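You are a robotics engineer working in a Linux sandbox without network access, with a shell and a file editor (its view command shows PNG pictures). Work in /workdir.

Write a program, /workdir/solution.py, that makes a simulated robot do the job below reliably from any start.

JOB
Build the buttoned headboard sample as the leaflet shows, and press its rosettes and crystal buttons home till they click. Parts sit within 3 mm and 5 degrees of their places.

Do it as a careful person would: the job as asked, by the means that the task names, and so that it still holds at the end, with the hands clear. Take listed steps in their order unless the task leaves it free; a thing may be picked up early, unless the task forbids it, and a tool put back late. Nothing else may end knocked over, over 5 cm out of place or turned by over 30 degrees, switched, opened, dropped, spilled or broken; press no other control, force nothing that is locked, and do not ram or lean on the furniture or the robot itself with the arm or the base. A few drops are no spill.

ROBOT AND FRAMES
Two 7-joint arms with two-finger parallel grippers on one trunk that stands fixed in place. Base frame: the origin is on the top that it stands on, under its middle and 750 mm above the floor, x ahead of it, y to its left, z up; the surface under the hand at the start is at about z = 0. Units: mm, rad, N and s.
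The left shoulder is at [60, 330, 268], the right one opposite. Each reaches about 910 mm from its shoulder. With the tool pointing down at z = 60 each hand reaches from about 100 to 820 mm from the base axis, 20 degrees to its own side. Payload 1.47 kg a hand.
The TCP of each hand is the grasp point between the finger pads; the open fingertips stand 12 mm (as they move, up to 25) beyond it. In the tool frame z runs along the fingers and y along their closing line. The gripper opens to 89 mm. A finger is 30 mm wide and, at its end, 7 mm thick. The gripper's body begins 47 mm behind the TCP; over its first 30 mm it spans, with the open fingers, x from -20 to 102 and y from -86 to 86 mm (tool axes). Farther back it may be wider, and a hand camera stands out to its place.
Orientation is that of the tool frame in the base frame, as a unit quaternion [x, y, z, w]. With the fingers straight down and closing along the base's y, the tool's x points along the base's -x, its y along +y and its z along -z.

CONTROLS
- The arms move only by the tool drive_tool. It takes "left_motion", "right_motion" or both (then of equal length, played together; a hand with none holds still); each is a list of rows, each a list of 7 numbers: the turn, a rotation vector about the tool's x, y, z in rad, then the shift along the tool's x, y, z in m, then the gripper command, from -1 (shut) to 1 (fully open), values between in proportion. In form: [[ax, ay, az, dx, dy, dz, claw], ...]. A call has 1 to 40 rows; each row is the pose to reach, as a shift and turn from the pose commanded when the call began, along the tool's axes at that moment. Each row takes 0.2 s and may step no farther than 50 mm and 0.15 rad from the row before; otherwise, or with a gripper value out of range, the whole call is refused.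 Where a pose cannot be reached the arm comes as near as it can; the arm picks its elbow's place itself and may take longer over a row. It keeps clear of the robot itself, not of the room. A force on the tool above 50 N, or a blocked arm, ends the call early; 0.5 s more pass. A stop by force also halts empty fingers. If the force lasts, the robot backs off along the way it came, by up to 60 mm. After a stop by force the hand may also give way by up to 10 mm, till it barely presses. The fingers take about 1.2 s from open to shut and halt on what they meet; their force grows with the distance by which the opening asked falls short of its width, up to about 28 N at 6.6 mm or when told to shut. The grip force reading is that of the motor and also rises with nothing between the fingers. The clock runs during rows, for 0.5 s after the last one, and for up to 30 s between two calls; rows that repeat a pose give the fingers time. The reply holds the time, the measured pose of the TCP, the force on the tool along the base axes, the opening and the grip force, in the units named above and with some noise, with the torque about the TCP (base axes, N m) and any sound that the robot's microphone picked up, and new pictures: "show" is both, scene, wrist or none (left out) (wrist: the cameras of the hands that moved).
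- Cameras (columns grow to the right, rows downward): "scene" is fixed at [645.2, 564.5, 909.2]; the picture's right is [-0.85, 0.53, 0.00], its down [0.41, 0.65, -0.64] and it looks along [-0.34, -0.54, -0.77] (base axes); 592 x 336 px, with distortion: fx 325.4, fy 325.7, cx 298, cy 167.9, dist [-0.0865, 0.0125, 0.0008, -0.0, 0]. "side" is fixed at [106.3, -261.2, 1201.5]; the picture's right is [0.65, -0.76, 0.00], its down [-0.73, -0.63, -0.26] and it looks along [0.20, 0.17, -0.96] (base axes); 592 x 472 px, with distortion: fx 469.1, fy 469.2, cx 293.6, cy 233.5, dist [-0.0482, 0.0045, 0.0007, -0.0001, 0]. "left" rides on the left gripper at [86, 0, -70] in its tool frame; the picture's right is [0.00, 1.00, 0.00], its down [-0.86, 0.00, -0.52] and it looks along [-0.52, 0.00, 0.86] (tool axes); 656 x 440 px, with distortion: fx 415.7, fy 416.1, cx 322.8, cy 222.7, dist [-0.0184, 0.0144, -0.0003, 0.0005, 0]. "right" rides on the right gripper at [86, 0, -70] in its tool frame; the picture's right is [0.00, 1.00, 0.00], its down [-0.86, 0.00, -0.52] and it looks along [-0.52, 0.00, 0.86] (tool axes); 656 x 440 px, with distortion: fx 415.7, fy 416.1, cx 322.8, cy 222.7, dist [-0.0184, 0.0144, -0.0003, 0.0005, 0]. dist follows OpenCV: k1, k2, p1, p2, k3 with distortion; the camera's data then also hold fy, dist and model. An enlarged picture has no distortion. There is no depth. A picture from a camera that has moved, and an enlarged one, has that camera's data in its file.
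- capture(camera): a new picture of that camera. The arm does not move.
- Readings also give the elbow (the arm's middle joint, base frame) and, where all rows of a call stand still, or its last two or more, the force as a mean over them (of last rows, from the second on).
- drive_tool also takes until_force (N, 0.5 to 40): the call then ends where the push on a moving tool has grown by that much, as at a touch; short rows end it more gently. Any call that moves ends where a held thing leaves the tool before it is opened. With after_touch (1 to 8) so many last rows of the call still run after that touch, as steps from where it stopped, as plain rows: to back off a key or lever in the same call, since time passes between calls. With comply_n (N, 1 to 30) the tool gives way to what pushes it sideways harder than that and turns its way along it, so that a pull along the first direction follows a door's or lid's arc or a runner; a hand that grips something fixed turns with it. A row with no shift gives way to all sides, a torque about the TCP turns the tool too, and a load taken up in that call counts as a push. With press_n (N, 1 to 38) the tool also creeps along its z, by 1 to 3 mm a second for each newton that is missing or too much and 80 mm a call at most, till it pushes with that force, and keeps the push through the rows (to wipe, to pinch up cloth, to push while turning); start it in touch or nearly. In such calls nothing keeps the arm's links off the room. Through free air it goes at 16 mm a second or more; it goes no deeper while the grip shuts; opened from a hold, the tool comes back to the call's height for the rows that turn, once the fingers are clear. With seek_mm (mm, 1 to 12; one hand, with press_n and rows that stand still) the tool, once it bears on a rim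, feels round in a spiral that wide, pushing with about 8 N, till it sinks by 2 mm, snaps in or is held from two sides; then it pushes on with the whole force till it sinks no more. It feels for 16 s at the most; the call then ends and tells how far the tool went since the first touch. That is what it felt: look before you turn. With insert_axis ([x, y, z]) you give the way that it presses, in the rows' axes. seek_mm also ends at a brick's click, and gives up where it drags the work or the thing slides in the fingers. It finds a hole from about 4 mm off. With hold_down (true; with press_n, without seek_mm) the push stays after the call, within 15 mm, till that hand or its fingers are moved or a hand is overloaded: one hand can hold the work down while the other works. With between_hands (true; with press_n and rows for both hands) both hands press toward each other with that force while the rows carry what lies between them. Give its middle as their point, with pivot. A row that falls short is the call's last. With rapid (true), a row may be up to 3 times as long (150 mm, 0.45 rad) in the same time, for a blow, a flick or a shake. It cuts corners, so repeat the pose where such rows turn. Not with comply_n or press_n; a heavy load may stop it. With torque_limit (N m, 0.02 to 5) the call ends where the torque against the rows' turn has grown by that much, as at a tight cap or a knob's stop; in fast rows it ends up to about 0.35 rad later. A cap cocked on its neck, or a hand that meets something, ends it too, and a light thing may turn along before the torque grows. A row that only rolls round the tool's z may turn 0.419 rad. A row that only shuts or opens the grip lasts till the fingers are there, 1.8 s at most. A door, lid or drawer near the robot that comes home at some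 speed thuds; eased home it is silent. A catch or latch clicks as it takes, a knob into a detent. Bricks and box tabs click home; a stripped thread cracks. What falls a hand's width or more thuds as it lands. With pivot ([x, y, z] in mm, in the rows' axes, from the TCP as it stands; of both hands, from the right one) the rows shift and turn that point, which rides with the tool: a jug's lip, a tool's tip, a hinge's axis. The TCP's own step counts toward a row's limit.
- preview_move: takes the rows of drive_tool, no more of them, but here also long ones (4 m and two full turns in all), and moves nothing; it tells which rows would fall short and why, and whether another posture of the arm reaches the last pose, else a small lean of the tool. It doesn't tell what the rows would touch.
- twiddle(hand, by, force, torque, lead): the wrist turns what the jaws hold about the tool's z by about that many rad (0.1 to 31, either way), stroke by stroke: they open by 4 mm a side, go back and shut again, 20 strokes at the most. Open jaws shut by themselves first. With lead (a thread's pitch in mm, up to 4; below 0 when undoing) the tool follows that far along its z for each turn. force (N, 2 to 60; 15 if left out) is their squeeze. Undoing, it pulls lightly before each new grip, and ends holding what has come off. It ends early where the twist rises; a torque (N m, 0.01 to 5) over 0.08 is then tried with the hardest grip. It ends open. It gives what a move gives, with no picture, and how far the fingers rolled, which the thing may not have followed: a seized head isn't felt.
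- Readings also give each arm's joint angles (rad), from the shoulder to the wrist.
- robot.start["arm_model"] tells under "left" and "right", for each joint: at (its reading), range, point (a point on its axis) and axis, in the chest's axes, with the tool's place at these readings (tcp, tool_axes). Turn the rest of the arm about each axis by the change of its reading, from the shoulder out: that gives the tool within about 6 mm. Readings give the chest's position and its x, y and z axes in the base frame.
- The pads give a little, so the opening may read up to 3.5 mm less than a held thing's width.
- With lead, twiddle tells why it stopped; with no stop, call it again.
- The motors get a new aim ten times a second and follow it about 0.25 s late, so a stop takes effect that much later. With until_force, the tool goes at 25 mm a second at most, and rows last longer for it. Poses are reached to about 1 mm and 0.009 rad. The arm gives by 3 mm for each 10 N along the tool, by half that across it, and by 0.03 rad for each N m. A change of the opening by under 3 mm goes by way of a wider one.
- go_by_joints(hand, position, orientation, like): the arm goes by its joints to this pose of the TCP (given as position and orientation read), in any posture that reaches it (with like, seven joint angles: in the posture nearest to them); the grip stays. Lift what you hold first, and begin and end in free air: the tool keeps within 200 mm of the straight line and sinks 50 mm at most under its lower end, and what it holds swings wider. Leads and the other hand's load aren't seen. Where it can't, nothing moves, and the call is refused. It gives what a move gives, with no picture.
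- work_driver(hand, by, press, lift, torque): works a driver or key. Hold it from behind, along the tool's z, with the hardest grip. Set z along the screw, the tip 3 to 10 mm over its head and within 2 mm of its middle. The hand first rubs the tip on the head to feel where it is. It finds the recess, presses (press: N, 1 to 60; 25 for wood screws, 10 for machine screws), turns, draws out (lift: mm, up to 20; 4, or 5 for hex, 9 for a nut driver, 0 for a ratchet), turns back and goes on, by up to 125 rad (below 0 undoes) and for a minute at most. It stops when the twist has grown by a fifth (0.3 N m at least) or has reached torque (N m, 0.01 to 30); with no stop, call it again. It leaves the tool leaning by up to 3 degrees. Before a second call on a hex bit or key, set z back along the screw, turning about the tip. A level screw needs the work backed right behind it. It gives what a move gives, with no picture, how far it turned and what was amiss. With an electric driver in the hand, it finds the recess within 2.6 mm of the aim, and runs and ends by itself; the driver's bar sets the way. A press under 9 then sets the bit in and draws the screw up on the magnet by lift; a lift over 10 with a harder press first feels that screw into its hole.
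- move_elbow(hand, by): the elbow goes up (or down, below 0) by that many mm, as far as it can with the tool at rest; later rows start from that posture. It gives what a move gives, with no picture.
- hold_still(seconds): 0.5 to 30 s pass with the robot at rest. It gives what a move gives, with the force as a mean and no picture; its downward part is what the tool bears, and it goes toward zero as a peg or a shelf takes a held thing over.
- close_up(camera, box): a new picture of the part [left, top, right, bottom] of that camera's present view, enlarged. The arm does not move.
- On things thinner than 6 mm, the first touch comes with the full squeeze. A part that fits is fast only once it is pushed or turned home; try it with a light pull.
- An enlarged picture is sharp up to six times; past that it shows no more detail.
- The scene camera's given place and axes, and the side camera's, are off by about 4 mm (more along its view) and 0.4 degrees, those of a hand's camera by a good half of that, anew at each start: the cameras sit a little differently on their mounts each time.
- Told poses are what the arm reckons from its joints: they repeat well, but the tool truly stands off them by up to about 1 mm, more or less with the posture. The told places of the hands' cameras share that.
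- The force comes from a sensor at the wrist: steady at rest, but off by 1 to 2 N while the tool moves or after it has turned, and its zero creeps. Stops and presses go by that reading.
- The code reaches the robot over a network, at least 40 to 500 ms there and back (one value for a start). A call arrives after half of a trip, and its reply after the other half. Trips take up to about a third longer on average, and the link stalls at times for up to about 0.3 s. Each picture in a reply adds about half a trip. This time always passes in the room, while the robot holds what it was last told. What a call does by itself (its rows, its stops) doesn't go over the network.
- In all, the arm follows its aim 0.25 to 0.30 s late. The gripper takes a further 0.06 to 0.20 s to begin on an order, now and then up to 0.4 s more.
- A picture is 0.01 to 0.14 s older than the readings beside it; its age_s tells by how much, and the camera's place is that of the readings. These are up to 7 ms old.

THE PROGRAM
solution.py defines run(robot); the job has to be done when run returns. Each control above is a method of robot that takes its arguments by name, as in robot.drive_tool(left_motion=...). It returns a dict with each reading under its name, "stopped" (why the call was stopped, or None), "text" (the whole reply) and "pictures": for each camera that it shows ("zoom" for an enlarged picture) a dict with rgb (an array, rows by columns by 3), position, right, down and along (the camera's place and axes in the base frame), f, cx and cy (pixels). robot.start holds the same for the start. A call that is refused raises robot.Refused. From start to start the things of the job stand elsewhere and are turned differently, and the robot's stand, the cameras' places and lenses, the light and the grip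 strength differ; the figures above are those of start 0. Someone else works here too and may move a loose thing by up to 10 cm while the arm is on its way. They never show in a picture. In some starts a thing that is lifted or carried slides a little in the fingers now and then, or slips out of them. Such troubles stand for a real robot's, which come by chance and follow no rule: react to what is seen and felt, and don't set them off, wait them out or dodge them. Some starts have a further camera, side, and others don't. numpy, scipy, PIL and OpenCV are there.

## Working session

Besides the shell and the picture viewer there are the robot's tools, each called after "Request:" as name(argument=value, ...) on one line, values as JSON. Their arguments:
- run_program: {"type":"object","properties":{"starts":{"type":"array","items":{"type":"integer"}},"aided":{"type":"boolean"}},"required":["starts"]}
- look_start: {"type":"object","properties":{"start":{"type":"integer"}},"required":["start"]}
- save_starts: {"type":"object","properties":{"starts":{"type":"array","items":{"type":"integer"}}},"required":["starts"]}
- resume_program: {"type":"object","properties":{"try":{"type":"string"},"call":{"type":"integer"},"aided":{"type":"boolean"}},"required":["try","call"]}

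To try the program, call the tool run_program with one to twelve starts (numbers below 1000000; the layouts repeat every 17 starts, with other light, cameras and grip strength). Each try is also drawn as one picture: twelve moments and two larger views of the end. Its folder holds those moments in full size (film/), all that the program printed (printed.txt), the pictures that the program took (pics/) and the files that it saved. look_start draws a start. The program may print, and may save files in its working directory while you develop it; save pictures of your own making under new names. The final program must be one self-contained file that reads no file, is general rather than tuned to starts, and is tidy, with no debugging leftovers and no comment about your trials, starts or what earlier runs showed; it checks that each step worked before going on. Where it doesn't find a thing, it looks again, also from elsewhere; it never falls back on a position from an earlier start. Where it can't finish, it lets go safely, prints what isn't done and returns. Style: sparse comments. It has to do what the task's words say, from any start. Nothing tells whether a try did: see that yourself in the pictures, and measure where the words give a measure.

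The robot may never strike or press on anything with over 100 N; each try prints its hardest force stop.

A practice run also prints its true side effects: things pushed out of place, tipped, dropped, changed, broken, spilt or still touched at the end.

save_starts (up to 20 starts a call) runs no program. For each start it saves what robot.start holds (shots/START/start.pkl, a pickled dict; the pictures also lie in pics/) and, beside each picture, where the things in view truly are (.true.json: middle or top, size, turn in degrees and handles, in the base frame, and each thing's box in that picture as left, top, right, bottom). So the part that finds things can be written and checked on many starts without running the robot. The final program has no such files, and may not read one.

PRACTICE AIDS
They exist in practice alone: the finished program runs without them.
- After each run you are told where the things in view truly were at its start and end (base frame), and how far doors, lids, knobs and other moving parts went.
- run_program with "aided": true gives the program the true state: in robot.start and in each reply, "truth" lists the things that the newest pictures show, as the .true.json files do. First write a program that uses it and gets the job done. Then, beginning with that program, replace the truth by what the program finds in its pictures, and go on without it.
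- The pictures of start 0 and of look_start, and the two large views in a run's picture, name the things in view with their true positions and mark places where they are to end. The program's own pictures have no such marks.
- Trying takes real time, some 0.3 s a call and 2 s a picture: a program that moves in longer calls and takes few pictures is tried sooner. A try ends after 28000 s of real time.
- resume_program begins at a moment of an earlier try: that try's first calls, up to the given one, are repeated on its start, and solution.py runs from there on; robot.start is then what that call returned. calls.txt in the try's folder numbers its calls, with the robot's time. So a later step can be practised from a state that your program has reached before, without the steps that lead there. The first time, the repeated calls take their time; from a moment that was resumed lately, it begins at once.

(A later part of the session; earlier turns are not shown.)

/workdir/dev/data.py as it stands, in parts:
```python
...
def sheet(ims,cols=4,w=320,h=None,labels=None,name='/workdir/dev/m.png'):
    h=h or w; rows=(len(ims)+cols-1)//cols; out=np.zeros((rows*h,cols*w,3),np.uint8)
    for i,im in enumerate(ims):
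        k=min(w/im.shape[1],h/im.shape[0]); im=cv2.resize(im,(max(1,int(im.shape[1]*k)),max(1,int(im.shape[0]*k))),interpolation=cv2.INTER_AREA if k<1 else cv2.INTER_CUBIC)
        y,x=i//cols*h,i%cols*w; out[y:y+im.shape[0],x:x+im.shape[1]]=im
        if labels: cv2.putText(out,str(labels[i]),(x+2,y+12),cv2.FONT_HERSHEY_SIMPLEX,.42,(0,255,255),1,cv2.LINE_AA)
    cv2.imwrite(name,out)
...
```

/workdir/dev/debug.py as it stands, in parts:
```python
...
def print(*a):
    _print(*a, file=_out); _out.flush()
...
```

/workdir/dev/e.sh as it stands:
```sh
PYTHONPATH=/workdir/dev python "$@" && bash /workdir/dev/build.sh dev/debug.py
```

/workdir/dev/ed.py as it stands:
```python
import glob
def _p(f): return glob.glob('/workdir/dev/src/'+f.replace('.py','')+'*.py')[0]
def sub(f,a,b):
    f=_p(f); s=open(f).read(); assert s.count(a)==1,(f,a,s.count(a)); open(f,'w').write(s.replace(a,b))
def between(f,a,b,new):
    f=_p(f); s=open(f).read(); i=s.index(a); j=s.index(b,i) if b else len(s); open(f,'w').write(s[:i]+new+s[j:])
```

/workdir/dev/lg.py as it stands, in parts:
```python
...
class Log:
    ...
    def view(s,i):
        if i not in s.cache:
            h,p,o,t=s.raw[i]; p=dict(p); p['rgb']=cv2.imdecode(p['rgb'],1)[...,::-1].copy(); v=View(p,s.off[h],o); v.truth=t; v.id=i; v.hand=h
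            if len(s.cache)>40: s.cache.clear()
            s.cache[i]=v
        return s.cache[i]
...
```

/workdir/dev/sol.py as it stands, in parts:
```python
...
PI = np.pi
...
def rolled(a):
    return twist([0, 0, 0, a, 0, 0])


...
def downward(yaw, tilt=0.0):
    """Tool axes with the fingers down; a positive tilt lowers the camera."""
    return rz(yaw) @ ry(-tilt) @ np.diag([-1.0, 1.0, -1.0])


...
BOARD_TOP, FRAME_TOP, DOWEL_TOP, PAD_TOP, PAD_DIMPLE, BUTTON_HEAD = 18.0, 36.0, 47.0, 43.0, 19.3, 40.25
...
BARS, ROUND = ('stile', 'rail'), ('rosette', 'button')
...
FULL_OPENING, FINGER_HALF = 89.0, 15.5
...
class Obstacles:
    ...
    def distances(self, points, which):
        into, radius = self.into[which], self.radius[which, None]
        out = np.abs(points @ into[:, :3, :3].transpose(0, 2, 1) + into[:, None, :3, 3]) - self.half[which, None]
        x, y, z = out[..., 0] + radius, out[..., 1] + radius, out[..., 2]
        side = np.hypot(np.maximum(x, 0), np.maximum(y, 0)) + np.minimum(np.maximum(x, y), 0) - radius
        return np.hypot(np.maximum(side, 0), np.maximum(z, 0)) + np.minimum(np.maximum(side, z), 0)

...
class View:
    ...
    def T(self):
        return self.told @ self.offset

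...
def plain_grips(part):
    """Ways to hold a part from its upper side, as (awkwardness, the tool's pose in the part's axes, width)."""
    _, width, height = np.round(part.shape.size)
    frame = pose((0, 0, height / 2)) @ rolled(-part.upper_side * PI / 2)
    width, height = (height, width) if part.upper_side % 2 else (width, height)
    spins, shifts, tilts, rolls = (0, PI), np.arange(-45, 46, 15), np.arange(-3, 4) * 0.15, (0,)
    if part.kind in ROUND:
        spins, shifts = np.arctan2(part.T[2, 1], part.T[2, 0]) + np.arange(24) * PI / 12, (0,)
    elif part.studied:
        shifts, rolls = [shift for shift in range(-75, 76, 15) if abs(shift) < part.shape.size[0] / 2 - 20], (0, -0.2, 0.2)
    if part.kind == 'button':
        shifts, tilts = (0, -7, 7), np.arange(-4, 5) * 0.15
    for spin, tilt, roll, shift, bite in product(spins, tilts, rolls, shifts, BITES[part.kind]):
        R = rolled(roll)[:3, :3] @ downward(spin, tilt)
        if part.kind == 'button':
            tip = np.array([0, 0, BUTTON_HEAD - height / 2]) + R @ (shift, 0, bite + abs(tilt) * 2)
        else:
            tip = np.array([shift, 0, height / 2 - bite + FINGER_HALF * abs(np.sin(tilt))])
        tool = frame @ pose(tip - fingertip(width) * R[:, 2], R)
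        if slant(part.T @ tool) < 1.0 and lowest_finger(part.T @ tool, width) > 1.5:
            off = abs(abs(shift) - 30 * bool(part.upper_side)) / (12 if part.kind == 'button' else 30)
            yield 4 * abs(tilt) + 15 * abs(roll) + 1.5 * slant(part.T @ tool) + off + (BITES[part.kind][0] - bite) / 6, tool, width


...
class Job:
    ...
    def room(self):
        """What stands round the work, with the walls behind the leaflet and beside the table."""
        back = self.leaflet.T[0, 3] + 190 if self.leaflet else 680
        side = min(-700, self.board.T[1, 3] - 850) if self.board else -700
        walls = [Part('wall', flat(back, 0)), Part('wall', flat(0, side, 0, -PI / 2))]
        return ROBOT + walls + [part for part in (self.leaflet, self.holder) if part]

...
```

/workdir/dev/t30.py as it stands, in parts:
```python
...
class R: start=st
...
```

View /workdir/runs/025_start31/film.png

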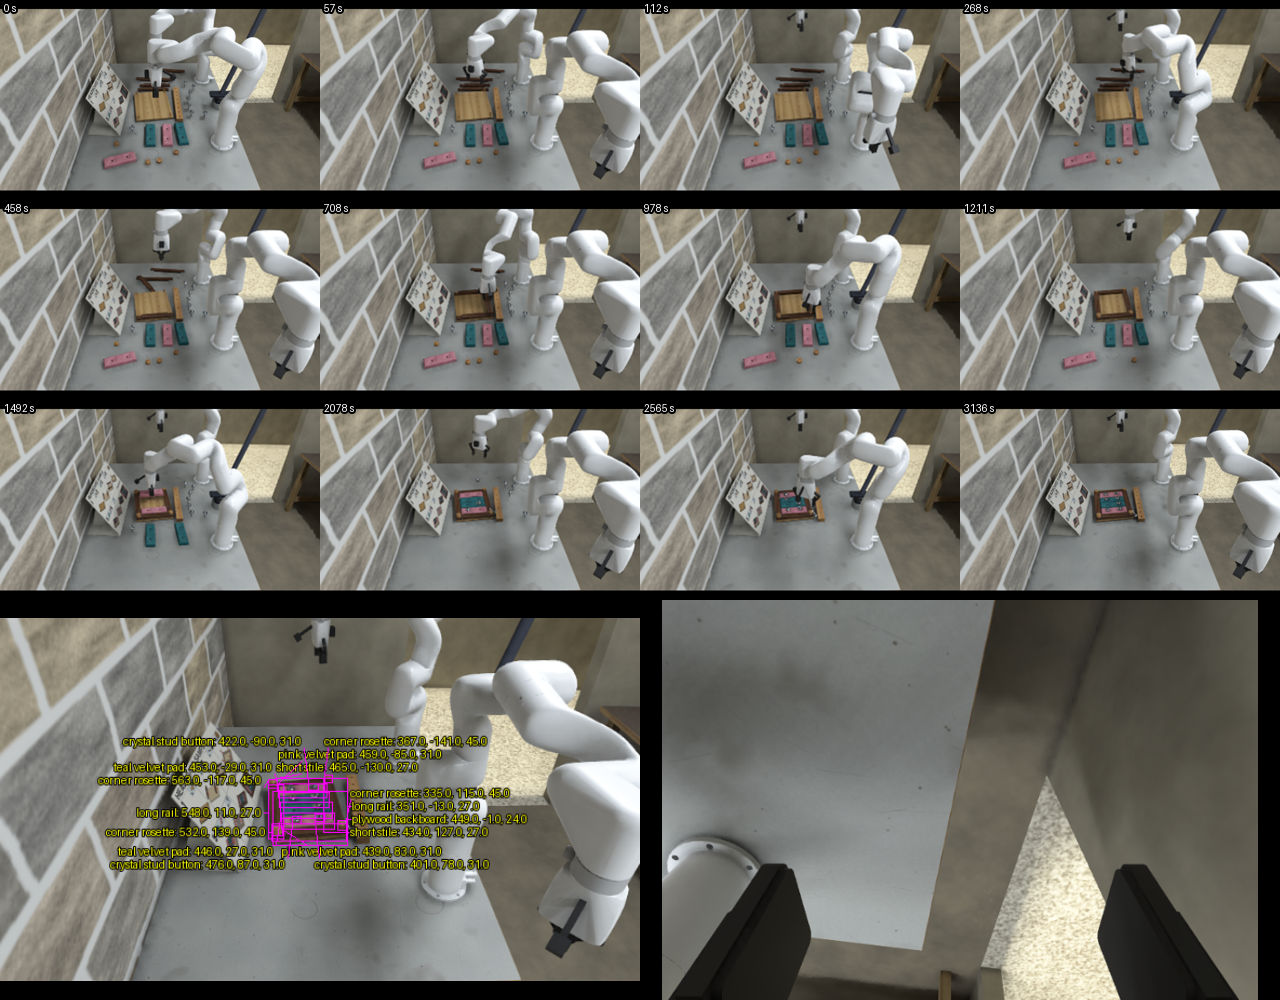

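```bash
cd /workdir; grep -n -E "^\[(10[0-7][0-9])\]" runs/025_start31/trace.txt | cut -c1-250 | tail -36; ls runs/025_start31/pics | grep png | awk -F_ '$1>1020 && $1<1085' | tr '\n' ' '
```

```text
393:[1001] pick right button [ 151.5 -188.7   40.2] cost 2.2 tilt 0.30 lean 0.00 30.0 46.0 [ 0.8 -0.7  0.   2.8  0.1  1.3  0.3]
394:[1004]    follow [-1.4  0.2  0.1] turn 0.008 match 0.244 share 0.60 n 378
395:[1004] locate button [ 150.1 -188.4   40.3] moved [-1.4  0.2  0.1] score 0.24 alike 1.00 True
396:[1007]    follow [-0.1  0.   0.1] turn 0.018 match 0.216 share 0.61 n 414
397:[1007] locate button [ 150.  -188.4   40.4] moved [-0.1  0.   0.1] score 0.22 alike 0.96 True
398:[1008] at grasp [-0.7 -0.1  0.3]
399:[1014]    follow [-0.   0.  -0.5] turn 0.009 match 0.214 share 0.59 n 338
400:[1014] in hand button (array([ 0.1, -0. ,  0.5]), array([-0., -0., -0.]))
401:[1014] track [-0.3  0.1 -0.3] [-1.6  6.2 -0.4] share 0.64 n 1379
402:[1020] insert button off [0.7 0.1] height 8.7 release 8.4 False
403:[1027] HEARD snap
404:[1027] press height -0.3 True ['snap']
405:[1029] sweep left [309.8  93.2  30.3] [306.1  59.7  58.8] [ -9.8 139.7   0. ]
406:[1035] swept [295.6 199.5  59.4] None
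407:[1045] survey 4
408:[1045] board again [-0.5  0.8  0. ] share 0.57
409:[1045] suspects button [(array([307.3, 124. ,  25.2]), 0.61), (array([103.3,  46. ,  52.2]), 0.54), (array([352.3, 127. ,  25.2]), 0.34), (array([307.3,  43. ,  10.2]), 0.32)]
410:[1054]    round [333.9 115.5  45. ] lean 26 match 0.194 share 0.30
411:[1054]    round [334.4 115.   45.4] lean 13 match 0.190 share 0.23
412:[1054]    round [335.6 114.6  47.1] lean 14 match 0.192 share 0.25
413:[1054] study button [310.3 109.   40.2] 0.54 -> [333.9 115.5  45. ] lean 0.47 low 7.8 score 0.33 True 4
414:[1056] via [104.7  52.1 240. ]
415:[1059] via [ 89.5  38.7 320. ]
416:[1064]    round [74.3 32.1 71.2] lean 102 match 0.064 share 0.17
417:[1064]    round [76.3 27.7 37.4] lean 54 match 0.052 share 0.14
418:[1064]    round [77.  28.2 40.7] lean 112 match 0.044 share 0.17
419:[1064] study button [103.3  46.   52.2] 0.54 -> [74.3 32.1 71.2] lean 1.78 low 55.9 score 0.11 True 4
420:[1072]    round [335.1 114.7  45.9] lean 4 match 0.200 share 0.22
421:[1072]    round [334.6 114.2  45.7] lean 14 match 0.181 share 0.24
422:[1072]    round [334.4 115.6  45.2] lean 29 match 0.184 share 0.32
423:[1072] study button [352.3 127.   25.2] 0.21 -> [334.4 115.6  45.2] lean 0.50 low 8.5 score 0.34 True 4
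1036_right.png 1040_right.png 1047_right.png 1070_right.png 1073_right.png 1080_right.png 
```

```bash
cd /workdir; cat dev/src/f_find.py
```

```text
# ---------------------------------------------------------------- finding things

CELL = 3.0
WALNUT, BEECH = ((0.075, -0.005), (0.36, 0.26)), ((0.14, 0.17), (0.36, 0.45))
TINTS = {'teal pad': ((-0.3, -0.05), (-0.75, -0.1)), 'pink pad': ((0.17, -0.08), (0.5, -0.12)), 'stile': WALNUT, 'rail': WALNUT,
         'rosette': BEECH, 'holder': BEECH, 'board': ((0.08, 0.2), (0.24, 0.42))}


def ramp(x, low, high):
    return np.clip((x - low) / (high - low), 0, 1)


def likeness(view, kind):
    """Per pixel, how much it looks like that kind: by its tint (from glared to deep), or for a crystal by its facets."""
    if kind not in view.layers:
        light, tint = map(np.float32, view.tones)
        colour = np.linalg.norm(tint, axis=2)
        if kind == 'button':
            facets = np.sqrt(np.abs(cv2.cornerMinEigenVal(light, 9)))
            layer = ramp(facets, 0.012, 0.045) * ramp(cv2.blur(colour, (5, 5)), 0.3, 0.15)
        else:
            pale, deep = np.float32(TINTS[kind])
            depth = np.clip((tint - pale) @ (deep - pale) / ((deep - pale) ** 2).sum(), 0, 1)
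            off = np.linalg.norm(tint - pale - depth[..., None] * (deep - pale), axis=2)
            layer = ramp(off / (0.03 + 0.25 * colour), 1.3, 0.8)
        if kind == 'rosette':
            hue = cv2.blur(np.arctan2(tint[..., 0], tint[..., 1]), (3, 3))
            layer *= ramp(hue, 0.51, 0.6) * ramp(hue, 0.94, 0.8)
        view.layers[kind] = np.uint8(255 * layer)
    return view.layers[kind]


def unexplained(view, known):
    """Where the picture shows neither the fingers nor a thing already found."""
    mask = view.clear.copy()
    for part in known:
        for solid in part.shape.solids:
            solid = apply(part.T, solid)
            if apply(inv(view.T), solid)[:, 2].max() > 50:
                cv2.fillConvexPoly(mask, np.round(view.hull(solid)).astype(np.int32), 0)
    return mask


def plan_view(views, masks, kind, grid, heights):
    """How well the pictures agree that something of this kind fills the column between the heights, cell by cell."""
    total, weight = np.zeros(grid.shape[:2]), np.full(grid.shape[:2], 0.02)
    for view, mask in zip(views, masks):
        away = np.linalg.norm(grid - view.T[:3, 3], axis=2)
        at = [view.pix(grid + (0, 0, z)) for z in heights]
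        w = np.min([sample(mask, uv) for uv in at], 0) * (away < 700) * (300 / np.maximum(away, 200)) ** 2
        total += w * np.min([sample(likeness(view, kind), uv) for uv in at], 0)
        weight += w
    return np.float32(total / weight)


def template(kind, yaw):
    """Weights that favour the part's footprint and penalise the band around it."""
    length, width = SHAPES[kind].size[:2]
    n = int(np.hypot(length, width) / 2 / CELL) + 6
    x, y = np.mgrid[-n:n + 1, -n:n + 1] * CELL
    if kind in ROUND:
        r = np.hypot(x, y) - length / 2
        zones = (r < -4, (r > 5) & (r < 13))
    else:
        u, v = np.abs(x * np.cos(yaw) + y * np.sin(yaw)) - length / 2, np.abs(y * np.cos(yaw) - x * np.sin(yaw)) - width / 2
        zones = ((u < -2) & (v < -2), (u < 0) * v * (v > 0) * (v < 13), (v < 0) * u * (u > 0) * (u < 17))
    return np.float32(zones[0] / zones[0].sum() - sum(zone / zone.sum() for zone in zones[1:]) * 0.7 / (len(zones) - 1))


def peaks(score, least, most):
    tops = np.argwhere((score >= cv2.dilate(score, np.ones((9, 9)))) & (score > least))
    return sorted(map(tuple, tops), key=lambda at: -score[at])[:most]


def best_views(views, masks, part, most=3):
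    """The pictures that show most of the part, from near and from above, each with its mask."""
    points = apply(part.T, face(part.kind))
    rays = [view.T[:3, 3] - part.middle for view in views]
    worth = [max(0, sample(mask, view.pix(points)).mean() - 0.4) ** 2 * ray[2] / (ray @ ray)
             for view, mask, ray in zip(views, masks, rays)]
    return [(views[i], masks[i]) for i in np.argsort(worth)[::-1][:most] if worth[i] > max(worth) / 5 > 0]


@lru_cache(None)
def face(kind):
    length, width, height = SHAPES[kind].size
    if kind in ROUND:
        return turned((3, height - 3), (8, height - 4))
    return box(np.linspace(-0.48, 0.48, 25) * length, np.linspace(-0.3, 0.3, 4) * width, (0.6 * height,))


def resemblance(view, mask, part, least=0.6):
    """How far the part's face looks as it should, and stops where it should."""
    def alike(points, least):
        uv = view.pix(apply(part.T, points))
        shown = sample(mask, uv)
        return (shown * sample(likeness(view, part.kind), uv)).sum() / max(shown.sum(), least * len(uv))

    length, _, height = part.shape.size
    ends = [box(end * (length / 2 + np.arange(22, 41, 6)), (-8, 0, 8), (height / 2,)) for end in (-1, 1)]
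    return alike(face(part.kind), least) ** 2 * (1 - 0.5 * max(alike(end, 1) for end in ends) * (part.kind not in ROUND))


def confirm(views, masks, guess, known):
    """Fits a guess to each good picture in turn; gives the best fit, scored by the best two."""
    span = (7, 7, 0, 0, 0, 0 if guess.kind in ROUND else 0.05)
    fits = []
    for view, mask in best_views(views, masks, guess):
        D, share, _ = fit([view], [guess], span, known)
        part = Part(guess.kind, D @ guess.T)
        part.score = share * resemblance(view, mask, part)
        fits.append(part)
    if not fits:
        return Part(guess.kind, guess.T)
    best = max(fits, key=lambda part: part.score - 0.08 * fits.index(part))
    scores = sorted(part.score for part in fits)[-2:]
    return Part(guess.kind, best.T, guess.score * (np.mean(scores) + scores[-1]) / 2 * (0.85 if len(fits) == 1 else 1))


def guesses(views, masks, kind, low, high, floors, most):
    """Places between the corners where the pictures' colours suggest this kind, standing at one of the heights."""
    x, y = np.mgrid[low[0]:high[0]:CELL, low[1]:high[1]:CELL]
    grid, top = np.dstack([x, y, 0 * x]), SHAPES[kind].size[2]
    score, best = np.zeros(x.shape, np.float32), np.zeros(x.shape + (2,))
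    for z in floors:
        seen = plan_view(views, masks, kind, grid, (z + 45,) if kind == 'button' else (z + 0.2 * top, z + 0.9 * top))
        for yaw in np.radians(np.arange(-90, 90, 180 if kind in ROUND else 3)):
            match = cv2.filter2D(seen, -1, template(kind, yaw), borderType=cv2.BORDER_CONSTANT) * (0.95 if z else 1)
            best[match > score], score = (z, yaw), np.maximum(match, score)
    return [Part(kind, flat(x[at], y[at], *best[at]), score[at]) for at in peaks(score, 0.15, most)]


def find(views, wanted, known, low, high):
    """The wanted things (kinds, with repeats) that stand on the table between the corners, apart from those known."""
    hiding = [part for part in known if 'button' not in wanted or part.kind == 'button' or part.shape.size[2] > 50]
    masks = [unexplained(view, hiding) for view in views]
    rough = [guess for kind in set(wanted) for guess in guesses(views, masks, kind, low, high, (0,), 2 * len(wanted) + 6)]
    found, wanted = [], list(wanted)
    rated = [(confirm(views, masks, guess, known), guess, 0) for guess in rough if guess.score > 0.3]
    while rated:
        rated.sort(key=lambda entry: entry[0].score)
        part, guess, rated_at = rated.pop()
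        if part.score < 0.1 or part.kind not in wanted:
            continue
        if rated_at < len(found):
            rated.append((confirm(views, masks, guess, known + found), guess, len(found)))
        else:
            found.append(part)
            masks = [mask & unexplained(view, [part]) for view, mask in zip(views, masks)]
    return found


def lookalikes(kind, things):
    """The things that could be taken for this kind, or that are tall enough to hide it."""
    return [thing for thing in things if thing.shape.size[2] > 50 or TINTS.get(thing.kind, thing.kind) == TINTS.get(kind, kind)]


def suspects(views, kind, known, low, high):
    """Where a part that has fallen may lie, on the table or on other things."""
    masks = [unexplained(view, lookalikes(kind, known)) for view in views]
    return guesses(views, masks, kind, low, high, (-30, -15, 0, 12) if kind == 'button' else (0, 18, 36), 12)


def match_colour(views, part, others, span, frame):
    """Moves a bar or pad, by up to `span` in `frame`, till it covers most of its own colour."""
    fields = [np.float32((likeness(view, part.kind) / 255 - 0.45) * (unexplained(view, lookalikes(part.kind, others)) > 0))[::2, ::2]
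              for view in views]

    def moved(x):
        return frame @ twist(x * span) @ inv(frame) @ part.T

    def loss(x):
        points, total = apply(moved(x), part.shape.points), 0.0
        for view, field in zip(views, fields):
            mask = cv2.fillConvexPoly(np.zeros(field.shape, np.uint8), np.int32(view.hull(points) * 8), 1, shift=4)
            total -= field[mask > 0].sum()
        return total

    best = differential_evolution(loss, [(-1, 1)] * 6, popsize=7, maxiter=60, tol=0.002, x0=np.zeros(6), seed=0, polish=False)
    return Part(part.kind, moved(best.x))


def any_long_pose(views, guess, others):
    """How a bar or pad near the guess lies, on whichever side that is."""
    board, fits = Obstacles([other for other in others if other.kind == 'board']), []

    def sunk(part):
        return max(0, -part.lowest, -board.gap(apply(part.T, part.shape.points)))

    for side in (0, PI / 2):
        start = guess.moved(guess.middle, Rotation.from_rotvec(side * guess.T[:3, 0]).as_matrix())
        rough = match_colour(views, start, others, (50, 25, 30, 0.8, 0.4, 0.25), pose(guess.middle, guess.T[:3, :3]))
        along = rough.T[:3, 0]
        level = -wrap(4 * np.arctan2(*rough.T[2, 1:3])) / 4
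        for roll, flip in product((level, 0, -0.25, 0.25), (0, PI)):
            start = rough.moved(rough.middle, Rotation.from_rotvec((roll + flip) * along).as_matrix())
            start.T = raised(start.T, sunk(start))
            D, share, _ = fit(views, [start], (5, 4, 4, 0.15, 0.03, 0.02), others, pose(start.middle, rough.T[:3, :3]))
            fits.append(Part(guess.kind, D @ start.T))
            fits[-1].score = share - 0.04 * max(0, sunk(fits[-1]) - 2)
    part = max(fits, key=lambda part: part.score)
    trace('   long', [round(max([float(p.score) for p in fits if p.upper_side % 4 == k], default=0), 2) for k in range(4)], [round(float(resemblance(view, view.clear, part, 0.3)), 2) for view in views])  #dbg
    part.score *= ramp(np.median([resemblance(view, view.clear, part, 0.3) for view in views]), 0.15, 0.7)
    return part


def in_fingers(view, load):
    """How the load lies between the fingers, after it may have slid down or swung; None if it can't be made out."""
    held, across = Part(load.kind, view.tool @ load.T), view.tool[:3, 1]
    frame = pose(held.middle, square_up([np.cross(across, (0, 0, 1)), across, (0, 0, 1)]))
    if held.kind == 'button':
        axes = Rotation.from_rotvec(np.outer(np.arange(-0.8, 0.81, 0.04), across)).apply(held.T[:3, 2])
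        seen = follow_button(view, held, axes, lattice(((0, 0), (-1, 1), (-9, 2)), 0.5) @ frame[:3, :3].T)
        return inv(view.tool) @ seen.T if seen.score > 0.1 else None

    def fitted(part):
        span = (0, 1, 5, 0, 0.1, 0) if part.kind in ROUND else (5 * (part.kind not in BARS), 1.5, 5, 0.02, 0.1, 0.015)
        D, share, _ = fit([view], [part], span, frame=frame)
        return Part(part.kind, D @ part.T, share)

    seen = fitted(held)
    trace('   fingers %.2f' % seen.score)  #dbg
    if seen.score < (0.55 if held.kind in ROUND else 0.75):
        pivot = pose(apply(view.tool, (0, 0, fingertip(view.opening) - 7)), frame[:3, :3])
        swings = product(np.arange(-0.6, 0.61, 0.15), (0, -6))
        others = [fitted(Part(held.kind, pivot @ twist([0, 0, slide, 0, swing, 0]) @ inv(pivot) @ held.T)) for swing, slide in swings]
        trace('   swung', [round(float(part.score), 2) for part in others])  #dbg
        seen = max([seen] + others, key=lambda part: part.score + 0.1 * (part is seen))
    return inv(view.tool) @ seen.T if seen.score > 0.4 else None


def find_leaflet(views, board):
    """The leaflet leans on its stand behind the board."""
    fits = []
    for x, y in product((145, 170), (-45, 0, 45)):
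        leaflet = Part('leaflet', pose(board.T[:3, 3] + (x, y, 0), ry(PI / 6)))
        facing = [view for view in views if apply(inv(view.T), leaflet.T[:3, 3])[2] > 100]
        D, share, _ = fit(facing, [leaflet], (14, 25, 0, 0, 0, 0.09), frame=pose(leaflet.T[:3, 3]))
        fits.append(Part('leaflet', D @ leaflet.T, share))
    best = max(fits, key=lambda leaflet: leaflet.score)
    return best if best.score > 0.4 else Part('leaflet', pose(board.T[:3, 3] + (145, 0, 0), ry(PI / 6)))


def unblocked(camera, spots):
    """Which spots none of the robot's columns hides from the camera."""
    rays, shown = spots[:, :2] - camera[:2, 3], np.ones(len(spots), bool)
    for column in ROBOT[:3]:
        to = column.T[:2, 3] - camera[:2, 3]
        nearest = np.clip(rays @ to / (rays ** 2).sum(1), 0, 1)[:, None] * rays
        shown &= np.linalg.norm(nearest - to, axis=1) > np.minimum(68, np.linalg.norm(rays - to, axis=1) - 1)
    return shown


def in_sight(camera, spots):
    """Which spots a hand's camera would see well from this pose, past its shut fingers."""
    d = apply(inv(camera), spots)
    u, v = np.abs(d[:, 0]) / np.maximum(d[:, 2], 1), d[:, 1] / np.maximum(d[:, 2], 1)
    return (u < 0.7) & (np.abs(v) < 0.46) & ((u > 0.2) | (v < 0.06)) & (np.linalg.norm(d, axis=1) < 580) & unblocked(camera, spots)
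```

```bash
cd /workdir/dev; python -c "
from lg import *
L=Log('025_start31'); print([k for k in L.raw if 940<k<1085])
"; grep -n "FORCED DROP button" -A14 ../runs/025_start31/trace.txt | cut -c1-200 | tail -34
```

```text
[945, 948, 955, 971, 974, 981, 1004, 1007, 1014, 1039, 1041, 1043, 1045, 1048, 1050, 1052, 1054, 1056, 1059, 1062, 1064, 1066, 1068, 1070, 1072, 1074, 1076, 1078, 1080, 1083]
298:[795] FORCED DROP button [222.8 102.2 164.8] f 0.10
299-[796] HEARD thud
300-button: the button slipped out
301-[797] SETBACK
302-[808] survey 4
303-[808] board again [0. 0. 0.] share 0.56
304-[808] suspects button [(array([314.9,  86.2,  25.2]), 0.58), (array([314.9, 137.2,  25.2]), 0.56), (array([122.9, 119.2,  10.2]), 0.54), (array([212.9, -33.8,  10.2]), 0.47)]
305-[817]    round [309.8  93.2  30.3] lean 126 match 0.156 share 0.54
306-[817]    round [336.3 114.7  45.5] lean 8 match 0.171 share 0.31
307-[817]    round [335.8 115.6  46.5] lean 9 match 0.186 share 0.33
308-[817] study button [314.9  89.2  25.2] 0.48 -> [309.8  93.2  30.3] lean 2.25 low 16.6 score 0.53 True 4
309-[817] pick right button [206.7 -35.   40.2] cost 0.0 tilt 0.00 lean 0.00 30.0 46.0 [ 1.1 -0.4  0.   2.6  0.   0.9 -0.5]
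310-[820]    follow [ 0.3  0.5 -0. ] turn 0.015 match 0.215 share 0.58 n 364
311-[820] locate button [207.  -34.5  40.2] moved [ 0.3  0.5 -0. ] score 0.21 alike 1.00 True
312-[823]    follow [-0.2 -0.1  0.1] turn 0.016 match 0.227 share 0.68 n 413
--
315:[828] FORCED DROP button [210.  -33.4 161.4] f 0.02
316-[829] HEARD thud
317-button: the button slipped out
318-[830] SETBACK
319-[841] survey 4
320-[841] board again [ 0.9 -0.2  0. ] share 0.59
321-[841] suspects button [(array([164.9, -11.3,  10.2]), 0.64), (array([38.9, 45.7, 52.2]), 0.59), (array([ 188.9, -107.3,   10.2]), 0.51), (array([119.9, 120.7,  10.2]), 0.48)]
322-[850]    round [167.3  -6.1   9.9] lean 180 match 0.169 share 0.60
323-[850]    round [170.9  -4.    1.6] lean 163 match 0.121 share 0.26
324-[850]    round [171.5  -4.2   2.2] lean 165 match 0.135 share 0.38
325-[850] study button [161.9  -8.3  10.2] 0.59 -> [167.3  -6.1   9.9] lean 3.14 low 0.5 score 0.61 True 4
326-[851] pick right button [167.3  -6.1   9.9] cost 4.3 tilt 0.74 lean 3.14 6 22 [ 1.3  0.4 -0.1  1.7  0.   1.7  0. ]
327-[854]    follow [0.3 1.3 0.1] turn 0.065 match 0.171 share 0.71 n 140
328-[854] locate button [167.6  -4.8  10. ] moved [0.3 1.3 0.1] score 0.17 alike 0.02 True
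329-[857]    follow [0.3 0.9 0.3] turn 0.015 match 0.220 share 0.66 n 266
```

```bash
cd /workdir/dev; python -c "
from lg import *
L=Log('025_start31')
ids=[811,1048,1050,1052,1054,1074]
ids=[i if i in L.raw else min(L.raw,key=lambda k:abs(k-i)) for i in ids]
sheet([L.view(i).rgb[...,::-1] for i in ids],2,750,510,ids)
"; cat src/e_fit.py | sed -n 95,200p
```

```text
        best = moves[(np.take_along_axis(field, at, 1).mean(0) - 0.01 * (moves ** 2).mean(1)).argmax()]
    return best


def fit(views, parts, span, others=(), frame=None, search=True):
    """Moves the parts as one onto the pictures' edges, by about `span` (shift and turn in `frame`) at the most.

    Returns the move, the share of the outline that then lies on edges, and the number of outline points in view.
    """
    frame = pose(parts[0].middle) if frame is None else frame
    span, moved, share, count = np.array(span, float), np.zeros(6), 0.0, 0
    near = np.arange(-2.5, 2.6, 0.5)
    for stage in range(0 if search else 1, 4):
        D = frame @ twist(moved) @ inv(frame)
        shifted = {part: Part(part.kind, D @ part.T) for part in parts}
        rates, profiles = read_edges(views, shifted.values(), [shifted.get(p, p) for p in others], D @ frame, span,
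                                     near if stage else np.arange(-48.0, 49))
        count = len(rates)
        if count < 20:
            return np.eye(4), 0.0, count
        if stage == 0:
            step = search_edges(rates[::1 + count // 700], profiles[::1 + count // 700])
        else:
            peak = (profiles * np.exp(-near ** 2 / 18))[:, 1:-1].argmax(1) + 1
            a, b, c = (profiles[np.arange(count), peak + k] for k in (-1, 0, 1))
            gap = near[peak] + 0.25 * np.clip((c - a) / np.maximum(2 * b - a - c, 1e-6), -1, 1)
            trust = b ** 2 / (b ** 2 + 0.02 ** 2) * ((b >= a) & (b >= c))
            step = np.zeros(rates.shape[1])
            for _ in range(6):
                weight = trust / (1 + ((gap - rates @ step) / 0.7) ** 2)
                step = np.linalg.solve(rates.T @ (rates * weight[:, None]) + 4 * np.eye(len(step)),
                                       rates.T @ (weight * gap) - 4 * moved[span > 0] / span[span > 0])
            share = np.mean(trust / (1 + ((gap - rates @ step) / 1.5) ** 4))
        moved[span > 0] += step * span[span > 0]
    return frame @ twist(moved) @ inv(frame), share, count


def standing(kind, middle, axis, spin=0.0):
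    """A round part with its middle here and this axis."""
    lean, toward = np.arccos(np.clip(axis[2], -1, 1)), np.arctan2(axis[1], axis[0])
    return Part(kind, pose(middle, rz(toward) @ ry(lean) @ rz(spin - toward)) @ pose(-Part(kind, np.eye(4)).middle))


def edge_matcher(view, middle, shifts, pitch=0.5):
    """Gives a function that sums the edges along a small part's outline, for each shift of the part from `middle`."""
    centre = view.pix(middle)
    pixels = np.linalg.norm(view.pix(middle + pitch * view.T[:3, 0]) - centre)
    cells = np.rint((view.pix(middle + shifts) - centre) / pixels).astype(int)
    slide, room = np.abs(cells).max(), int(50 / pitch)
    at = centre + np.mgrid[-slide - room:slide + room + 1, -slide - room:slide + room + 1].T * pixels
    field = np.array([edge_strength(view, at, normal[:2]) for normal in ring(1, 0, n=16)[:8]], np.float32)
    field = np.array([cv2.GaussianBlur(layer / (layer + 0.03), (0, 0), 1.1) for layer in field]) * sample(view.clear, at)
    windows = sliding_window_view(field - field.mean(0), (2 * slide + 1,) * 2, (1, 2))

    def match(part):
        P, normals = outline(view, part)
        turn = np.rint(np.arctan2(*normals.T[::-1]) * 8 / PI).astype(int) % 8
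        u, v = np.clip(np.rint((view.pix(P) - centre) / pixels).astype(int) + room, 0, 2 * room).T
        return windows[turn, v, u].sum(0)[tuple((cells + slide).T[::-1])], len(P)
    return match


def seek(views, kind, middle, axes, shifts):
    """Matches a round part to the pictures with each of the axes; gives the scored poses, the best first."""
    matchers, matches = [edge_matcher(view, middle, shifts) for view in views], []
    for axis in axes:
        for spin in np.arange(4 if kind == 'crystal' and axis[2] > -0.2 else 1) * PI / 24:
            sums, counts = zip(*(match(standing(kind, middle, axis, spin)) for match in matchers))
            scores = sum(sums) / np.sqrt(len(views) * 200 * max(sum(counts), 1))
            matches.append(standing(kind, middle + shifts[scores.argmax()], axis, spin))
            matches[-1].score = scores.max()
    return sorted(matches, key=lambda match: -match.score)


def axes_near(axis, angle, step):
    axes = directions(int(4 * PI / step ** 2))
    return axes[axes @ axis > np.cos(angle)]


def any_round_pose(views, guess, others):
    """How a round part near the guess lies, whichever way that is."""
    kind, shifts = 'crystal' if guess.kind == 'button' else guess.kind, lattice([(-22, 22)] * 3, 1.3)
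    for twin in (other for other in others if other.kind == guess.kind):
        shifts = shifts[np.linalg.norm(guess.middle + shifts - twin.middle, axis=1) > 18]
    matches, fits = seek(views, kind, guess.middle, directions(300), shifts), []
    for _ in range(3):
        axis = matches[0].T[:3, 2]
        part = seek(views, kind, matches[0].middle, axes_near(axis, 0.25, 0.08), lattice([(-7, 7)] * 3, 0.6))[0]
        D, share, _ = fit(views, [part], (1.5, 1.5, 1.5, 0.08, 0.08, 0.05), others, pose(part.middle, part.T[:3, :3]), False)
        fits.append(Part(guess.kind, D @ part.T, share * np.sqrt(part.score / (0.16 if kind == 'crystal' else 0.3))))
        matches = [match for match in matches if match.T[:3, 2] @ axis < 0.9]
        trace('   round', fits[-1].middle, 'lean %.0f match %.3f share %.2f' % (np.degrees(part.lean), part.score, share))  #dbg
    return max(fits, key=lambda part: part.score)


def follow_button(view, button, axes, shifts, others=()):
    """The button as one picture shows it, with one of the axes and shifts; scored by its facets' match."""
    seen = seek([view], 'crystal', button.middle, axes, shifts)[0]
    rays = pose(seen.middle, least_turn((0, 0, 1), unit(view.T[:3, 3] - seen.middle)))
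    D, share, count = fit([view], [seen], (0.5, 0.5, 0, 0.05, 0.05, 0.05), others, rays, False)
    seen = Part('button', D @ seen.T, seen.score)
    trace('   follow', seen.middle - button.middle, 'turn %.3f match %.3f share %.2f n %d' % (np.arccos(min(1, seen.T[:3, 2] @ button.T[:3, 2])), seen.score, share, count))  #dbg
    turn = least_turn(button.T[:3, 2], seen.T[:3, 2]) if button.T[:3, 2] @ seen.T[:3, 2] < np.cos(0.05) else np.eye(3)
    return Part('button', button.moved(seen.middle, turn).T, seen.score)
```

View /workdir/dev/m.png

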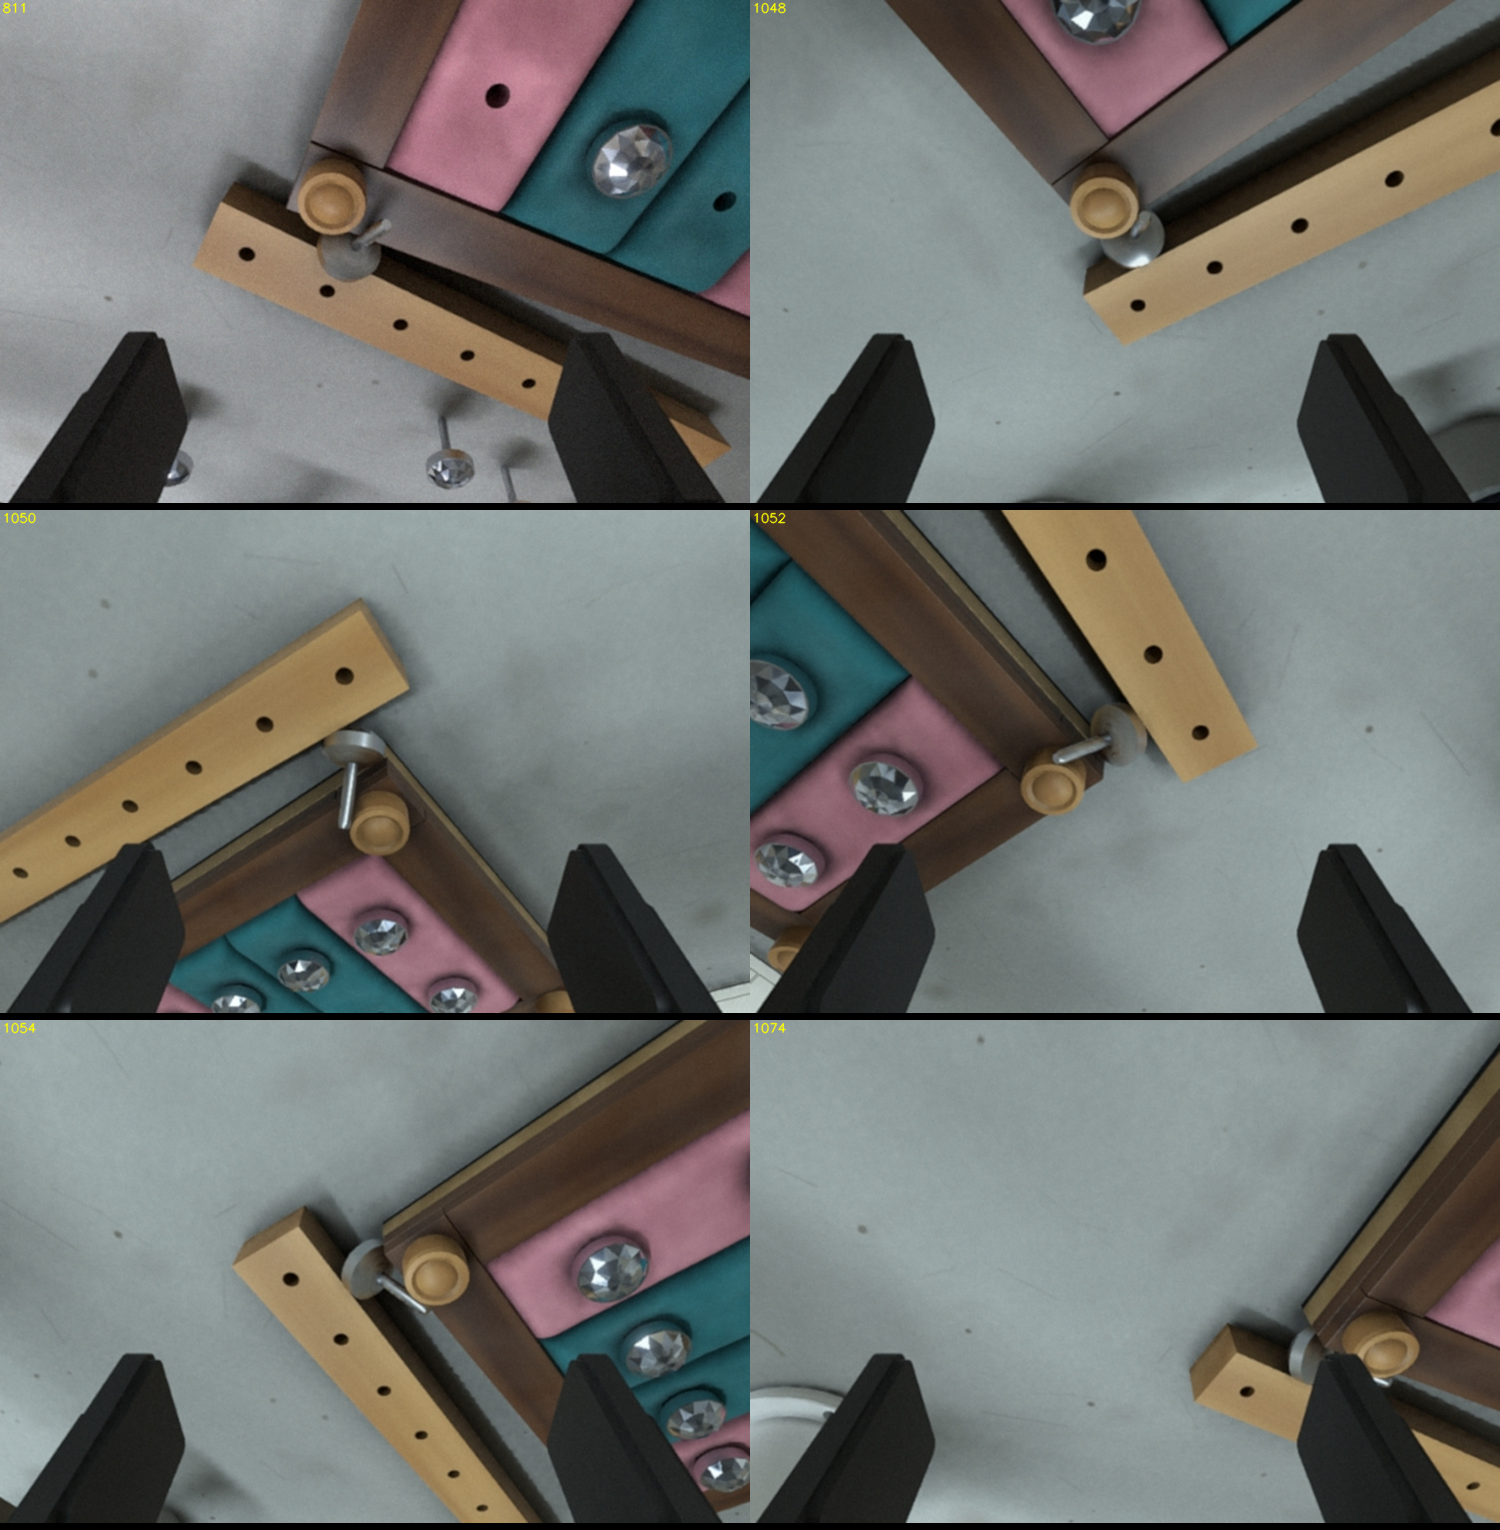

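```bash
cd /workdir/dev; cat > /tmp/e1.py <<'EOF'
from ed import *
sub('e_', """    for twin in (other for other in others if other.kind == guess.kind):
        shifts = shifts[np.linalg.norm(guess.middle + shifts - twin.middle, axis=1) > 18]
""", """    room = np.min([Obstacles([other]).distances(guess.middle + shifts, slice(None)).min(0) for other in others], 0)
    shifts = shifts[room >= min(3, room.max())]
""")
sub('h_', """    if part.kind in ROUND:
        spins, shifts = np.arctan2(part.T[2, 1], part.T[2, 0]) + np.arange(24) * PI / 12, (0,)
""", """    if part.kind in ROUND:
        spins, shifts = np.arctan2(part.T[2, 1], part.T[2, 0]) + np.arange(24) * PI / 12, (0, -7, 7)
""")
sub('h_', """        shifts, tilts = (0, -7, 7), np.arange(-4, 5) * 0.15
""", """        tilts = np.arange(-4, 5) * 0.15
""")
sub('h_', """        R = rolled(roll)[:3, :3] @ downward(spin, tilt)
        if part.kind == 'button':
            tip = np.array([0, 0, BUTTON_HEAD - height / 2]) + R @ (shift, 0, bite + abs(tilt) * 2)
        else:
            tip = np.array([shift, 0, height / 2 - bite + FINGER_HALF * abs(np.sin(tilt))])
""", """        R, depth = rolled(roll)[:3, :3] @ downward(spin, tilt), bite - FINGER_HALF * abs(np.sin(tilt))
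        if part.kind == 'button':
            tip = (0, 0, BUTTON_HEAD - height / 2) + R @ (shift, 0, bite + abs(tilt) * 2)
        elif part.kind != 'rosette':
            tip = (shift, 0, height / 2 - depth)
        elif depth > 7:
            tip = (0, 0, height / 2 - depth) + shift * R[:, 0]
        else:
            continue
""")
sub('h_', "(12 if part.kind == 'button' else 30)", "(12 if part.kind in ROUND else 30)")
EOF
bash e.sh /tmp/e1.py; cat t34.py; cat t30.py
```

```text
"""re-run the logged long studies"""
from lg import *
import re,time
np.set_printoptions(precision=1,suppress=True)
for run in sys.argv[1:]:
    L=Log(run); seen=set(); txt=open(f'/workdir/runs/{run}/trace.txt').read()
    for c,w,V,P,span,O,frame,out in L.cases(who=['any_long_pose']):
        if c in seen or len(seen)>=(3 if '021_start25' in run else 9): continue
        seen.add(c); m=re.search(r'\[%d\] study \D+\[([^\]]*)\] (.*)'%c,txt); mid=np.array(m.group(1).split(),float); k=P[0].kind
        g=Part(k,flat(mid[0],mid[1],mid[2]-SHAPES[k].size[2]/2,yaw_of(P[0].T)+.02)); t=time.time()
        p=any_long_pose(V,g,O); tr=[(x.get('centre',x.get('middle'))) for v in V[-1:] for x in v.truth or [] if k.split()[-1] in x['name'] and np.linalg.norm(np.array(x.get('centre',x.get('middle')))-p.middle)<25]
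        print(run,c,k,p.middle,'side',p.upper_side,'lean %.2f low %.1f score %.2f %.0fs'%(p.lean,p.lowest,p.score,time.time()-t),tr,flush=True)
from t22 import *
np.set_printoptions(precision=1,suppress=True)
for f in ('res28_0.pkl','res28_7.pkl'):
    r=pickle.load(open(f,'rb')); r.pop(('6',4),0); res.update(r)
st=pickle.load(open('/workdir/shots/0/start.pkl','rb'))
class R: start=st
def job_of(K):
    J=Job(R); J.board=[p for p in K if p.kind=='board'][0]; J.leaflet=[p for p in K if p.kind=='leaflet'][0]; J.holder=next((p for p in K if p.kind=='holder'),None)
    for p in K:
        if p.kind in BITES:
            l=Part(p.kind,inv(J.board.T)@p.T); seat=next((s for s in SEATS if s.kind==p.kind and np.linalg.norm(s.middle-l.middle)<3),None)
            if seat: J.seated[seat]=l
            else: J.loose.append(p)
    return J
def tell(J,plan,seat):
    h=plan.hand; T=plan.part.T@inv(plan.grip); kind=plan.part.kind
    O=Obstacles(J.room) if seat else J.obstacles(plan.part); goals=seat_goals(J.board,seat) if seat else J.rests(h,kind,O)
    c,goal,q=put_choice(h.arm,plan.posture,O,plan.grip,plan.width,goals(plan.grip,plan.width)); G=Part(kind,goal); U=goal@inv(plan.grip)
    print('     %s %s cost %.1f w %d open %d slant %.0f camup %.2f beta %.0f -> lean %.0f slant %.0f camup %.2f drop %.1f'%('SEAT' if seat else 'rest',h.name,plan.cost,plan.width,plan.opening,np.degrees(slant(T)),T[2,0],np.degrees(slant(inv(plan.grip))),np.degrees(G.lean),np.degrees(slant(U)),U[2,0],release_height(kind,U,plan.width) if seat else G.lowest),G.middle[:2],flush=True)
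    return G
if __name__=='__main__':
  for s in sys.argv[1:]:
    L,D=drops(f'018_start{s}')
    for i,(k,p,t,at,sv,near,known,area) in enumerate(D):
        if (s,i) not in {**res,**LONG}: continue
        J=job_of(known_at(s,D,i)); J.loose=[p for p in J.loose if p.kind!=k or p.lean>.2]; part=Part(k,{**res,**LONG}[s,i],studied=True); J.loose.append(part)
        print(s,i,k,part.middle,'lean %.0f'%np.degrees(part.lean))
        for step in range(3):
            t0=time.time(); keep=[p for p in J.loose if p.kind==k and p is not part]; J.spare=lambda k:[part]; J.barred=[]
            try: plan,seat=J.choose(k)
            except Stuck: print('     STUCK %.0fs'%(time.time()-t0)); break
            G=tell(J,plan,seat); time.time()-t0>10 and print('     %.0fs'%(time.time()-t0))
            if seat: break
            lean={'button':1.24 if .3<G.lean<1.5 else G.lean,'rosette':0 if G.lean<.9 else 1.57 if G.lean<2 else G.lean}.get(k,0); a=G.T[:3,2]; J.loose.remove(part)
            part=G.moved(G.middle,least_turn(a,rz(np.arctan2(a[1],a[0]))@ry(lean)@(0,0,1))); part=part.moved(part.middle-(0,0,part.lowest)); part.studied=True; J.loose.append(part)
```

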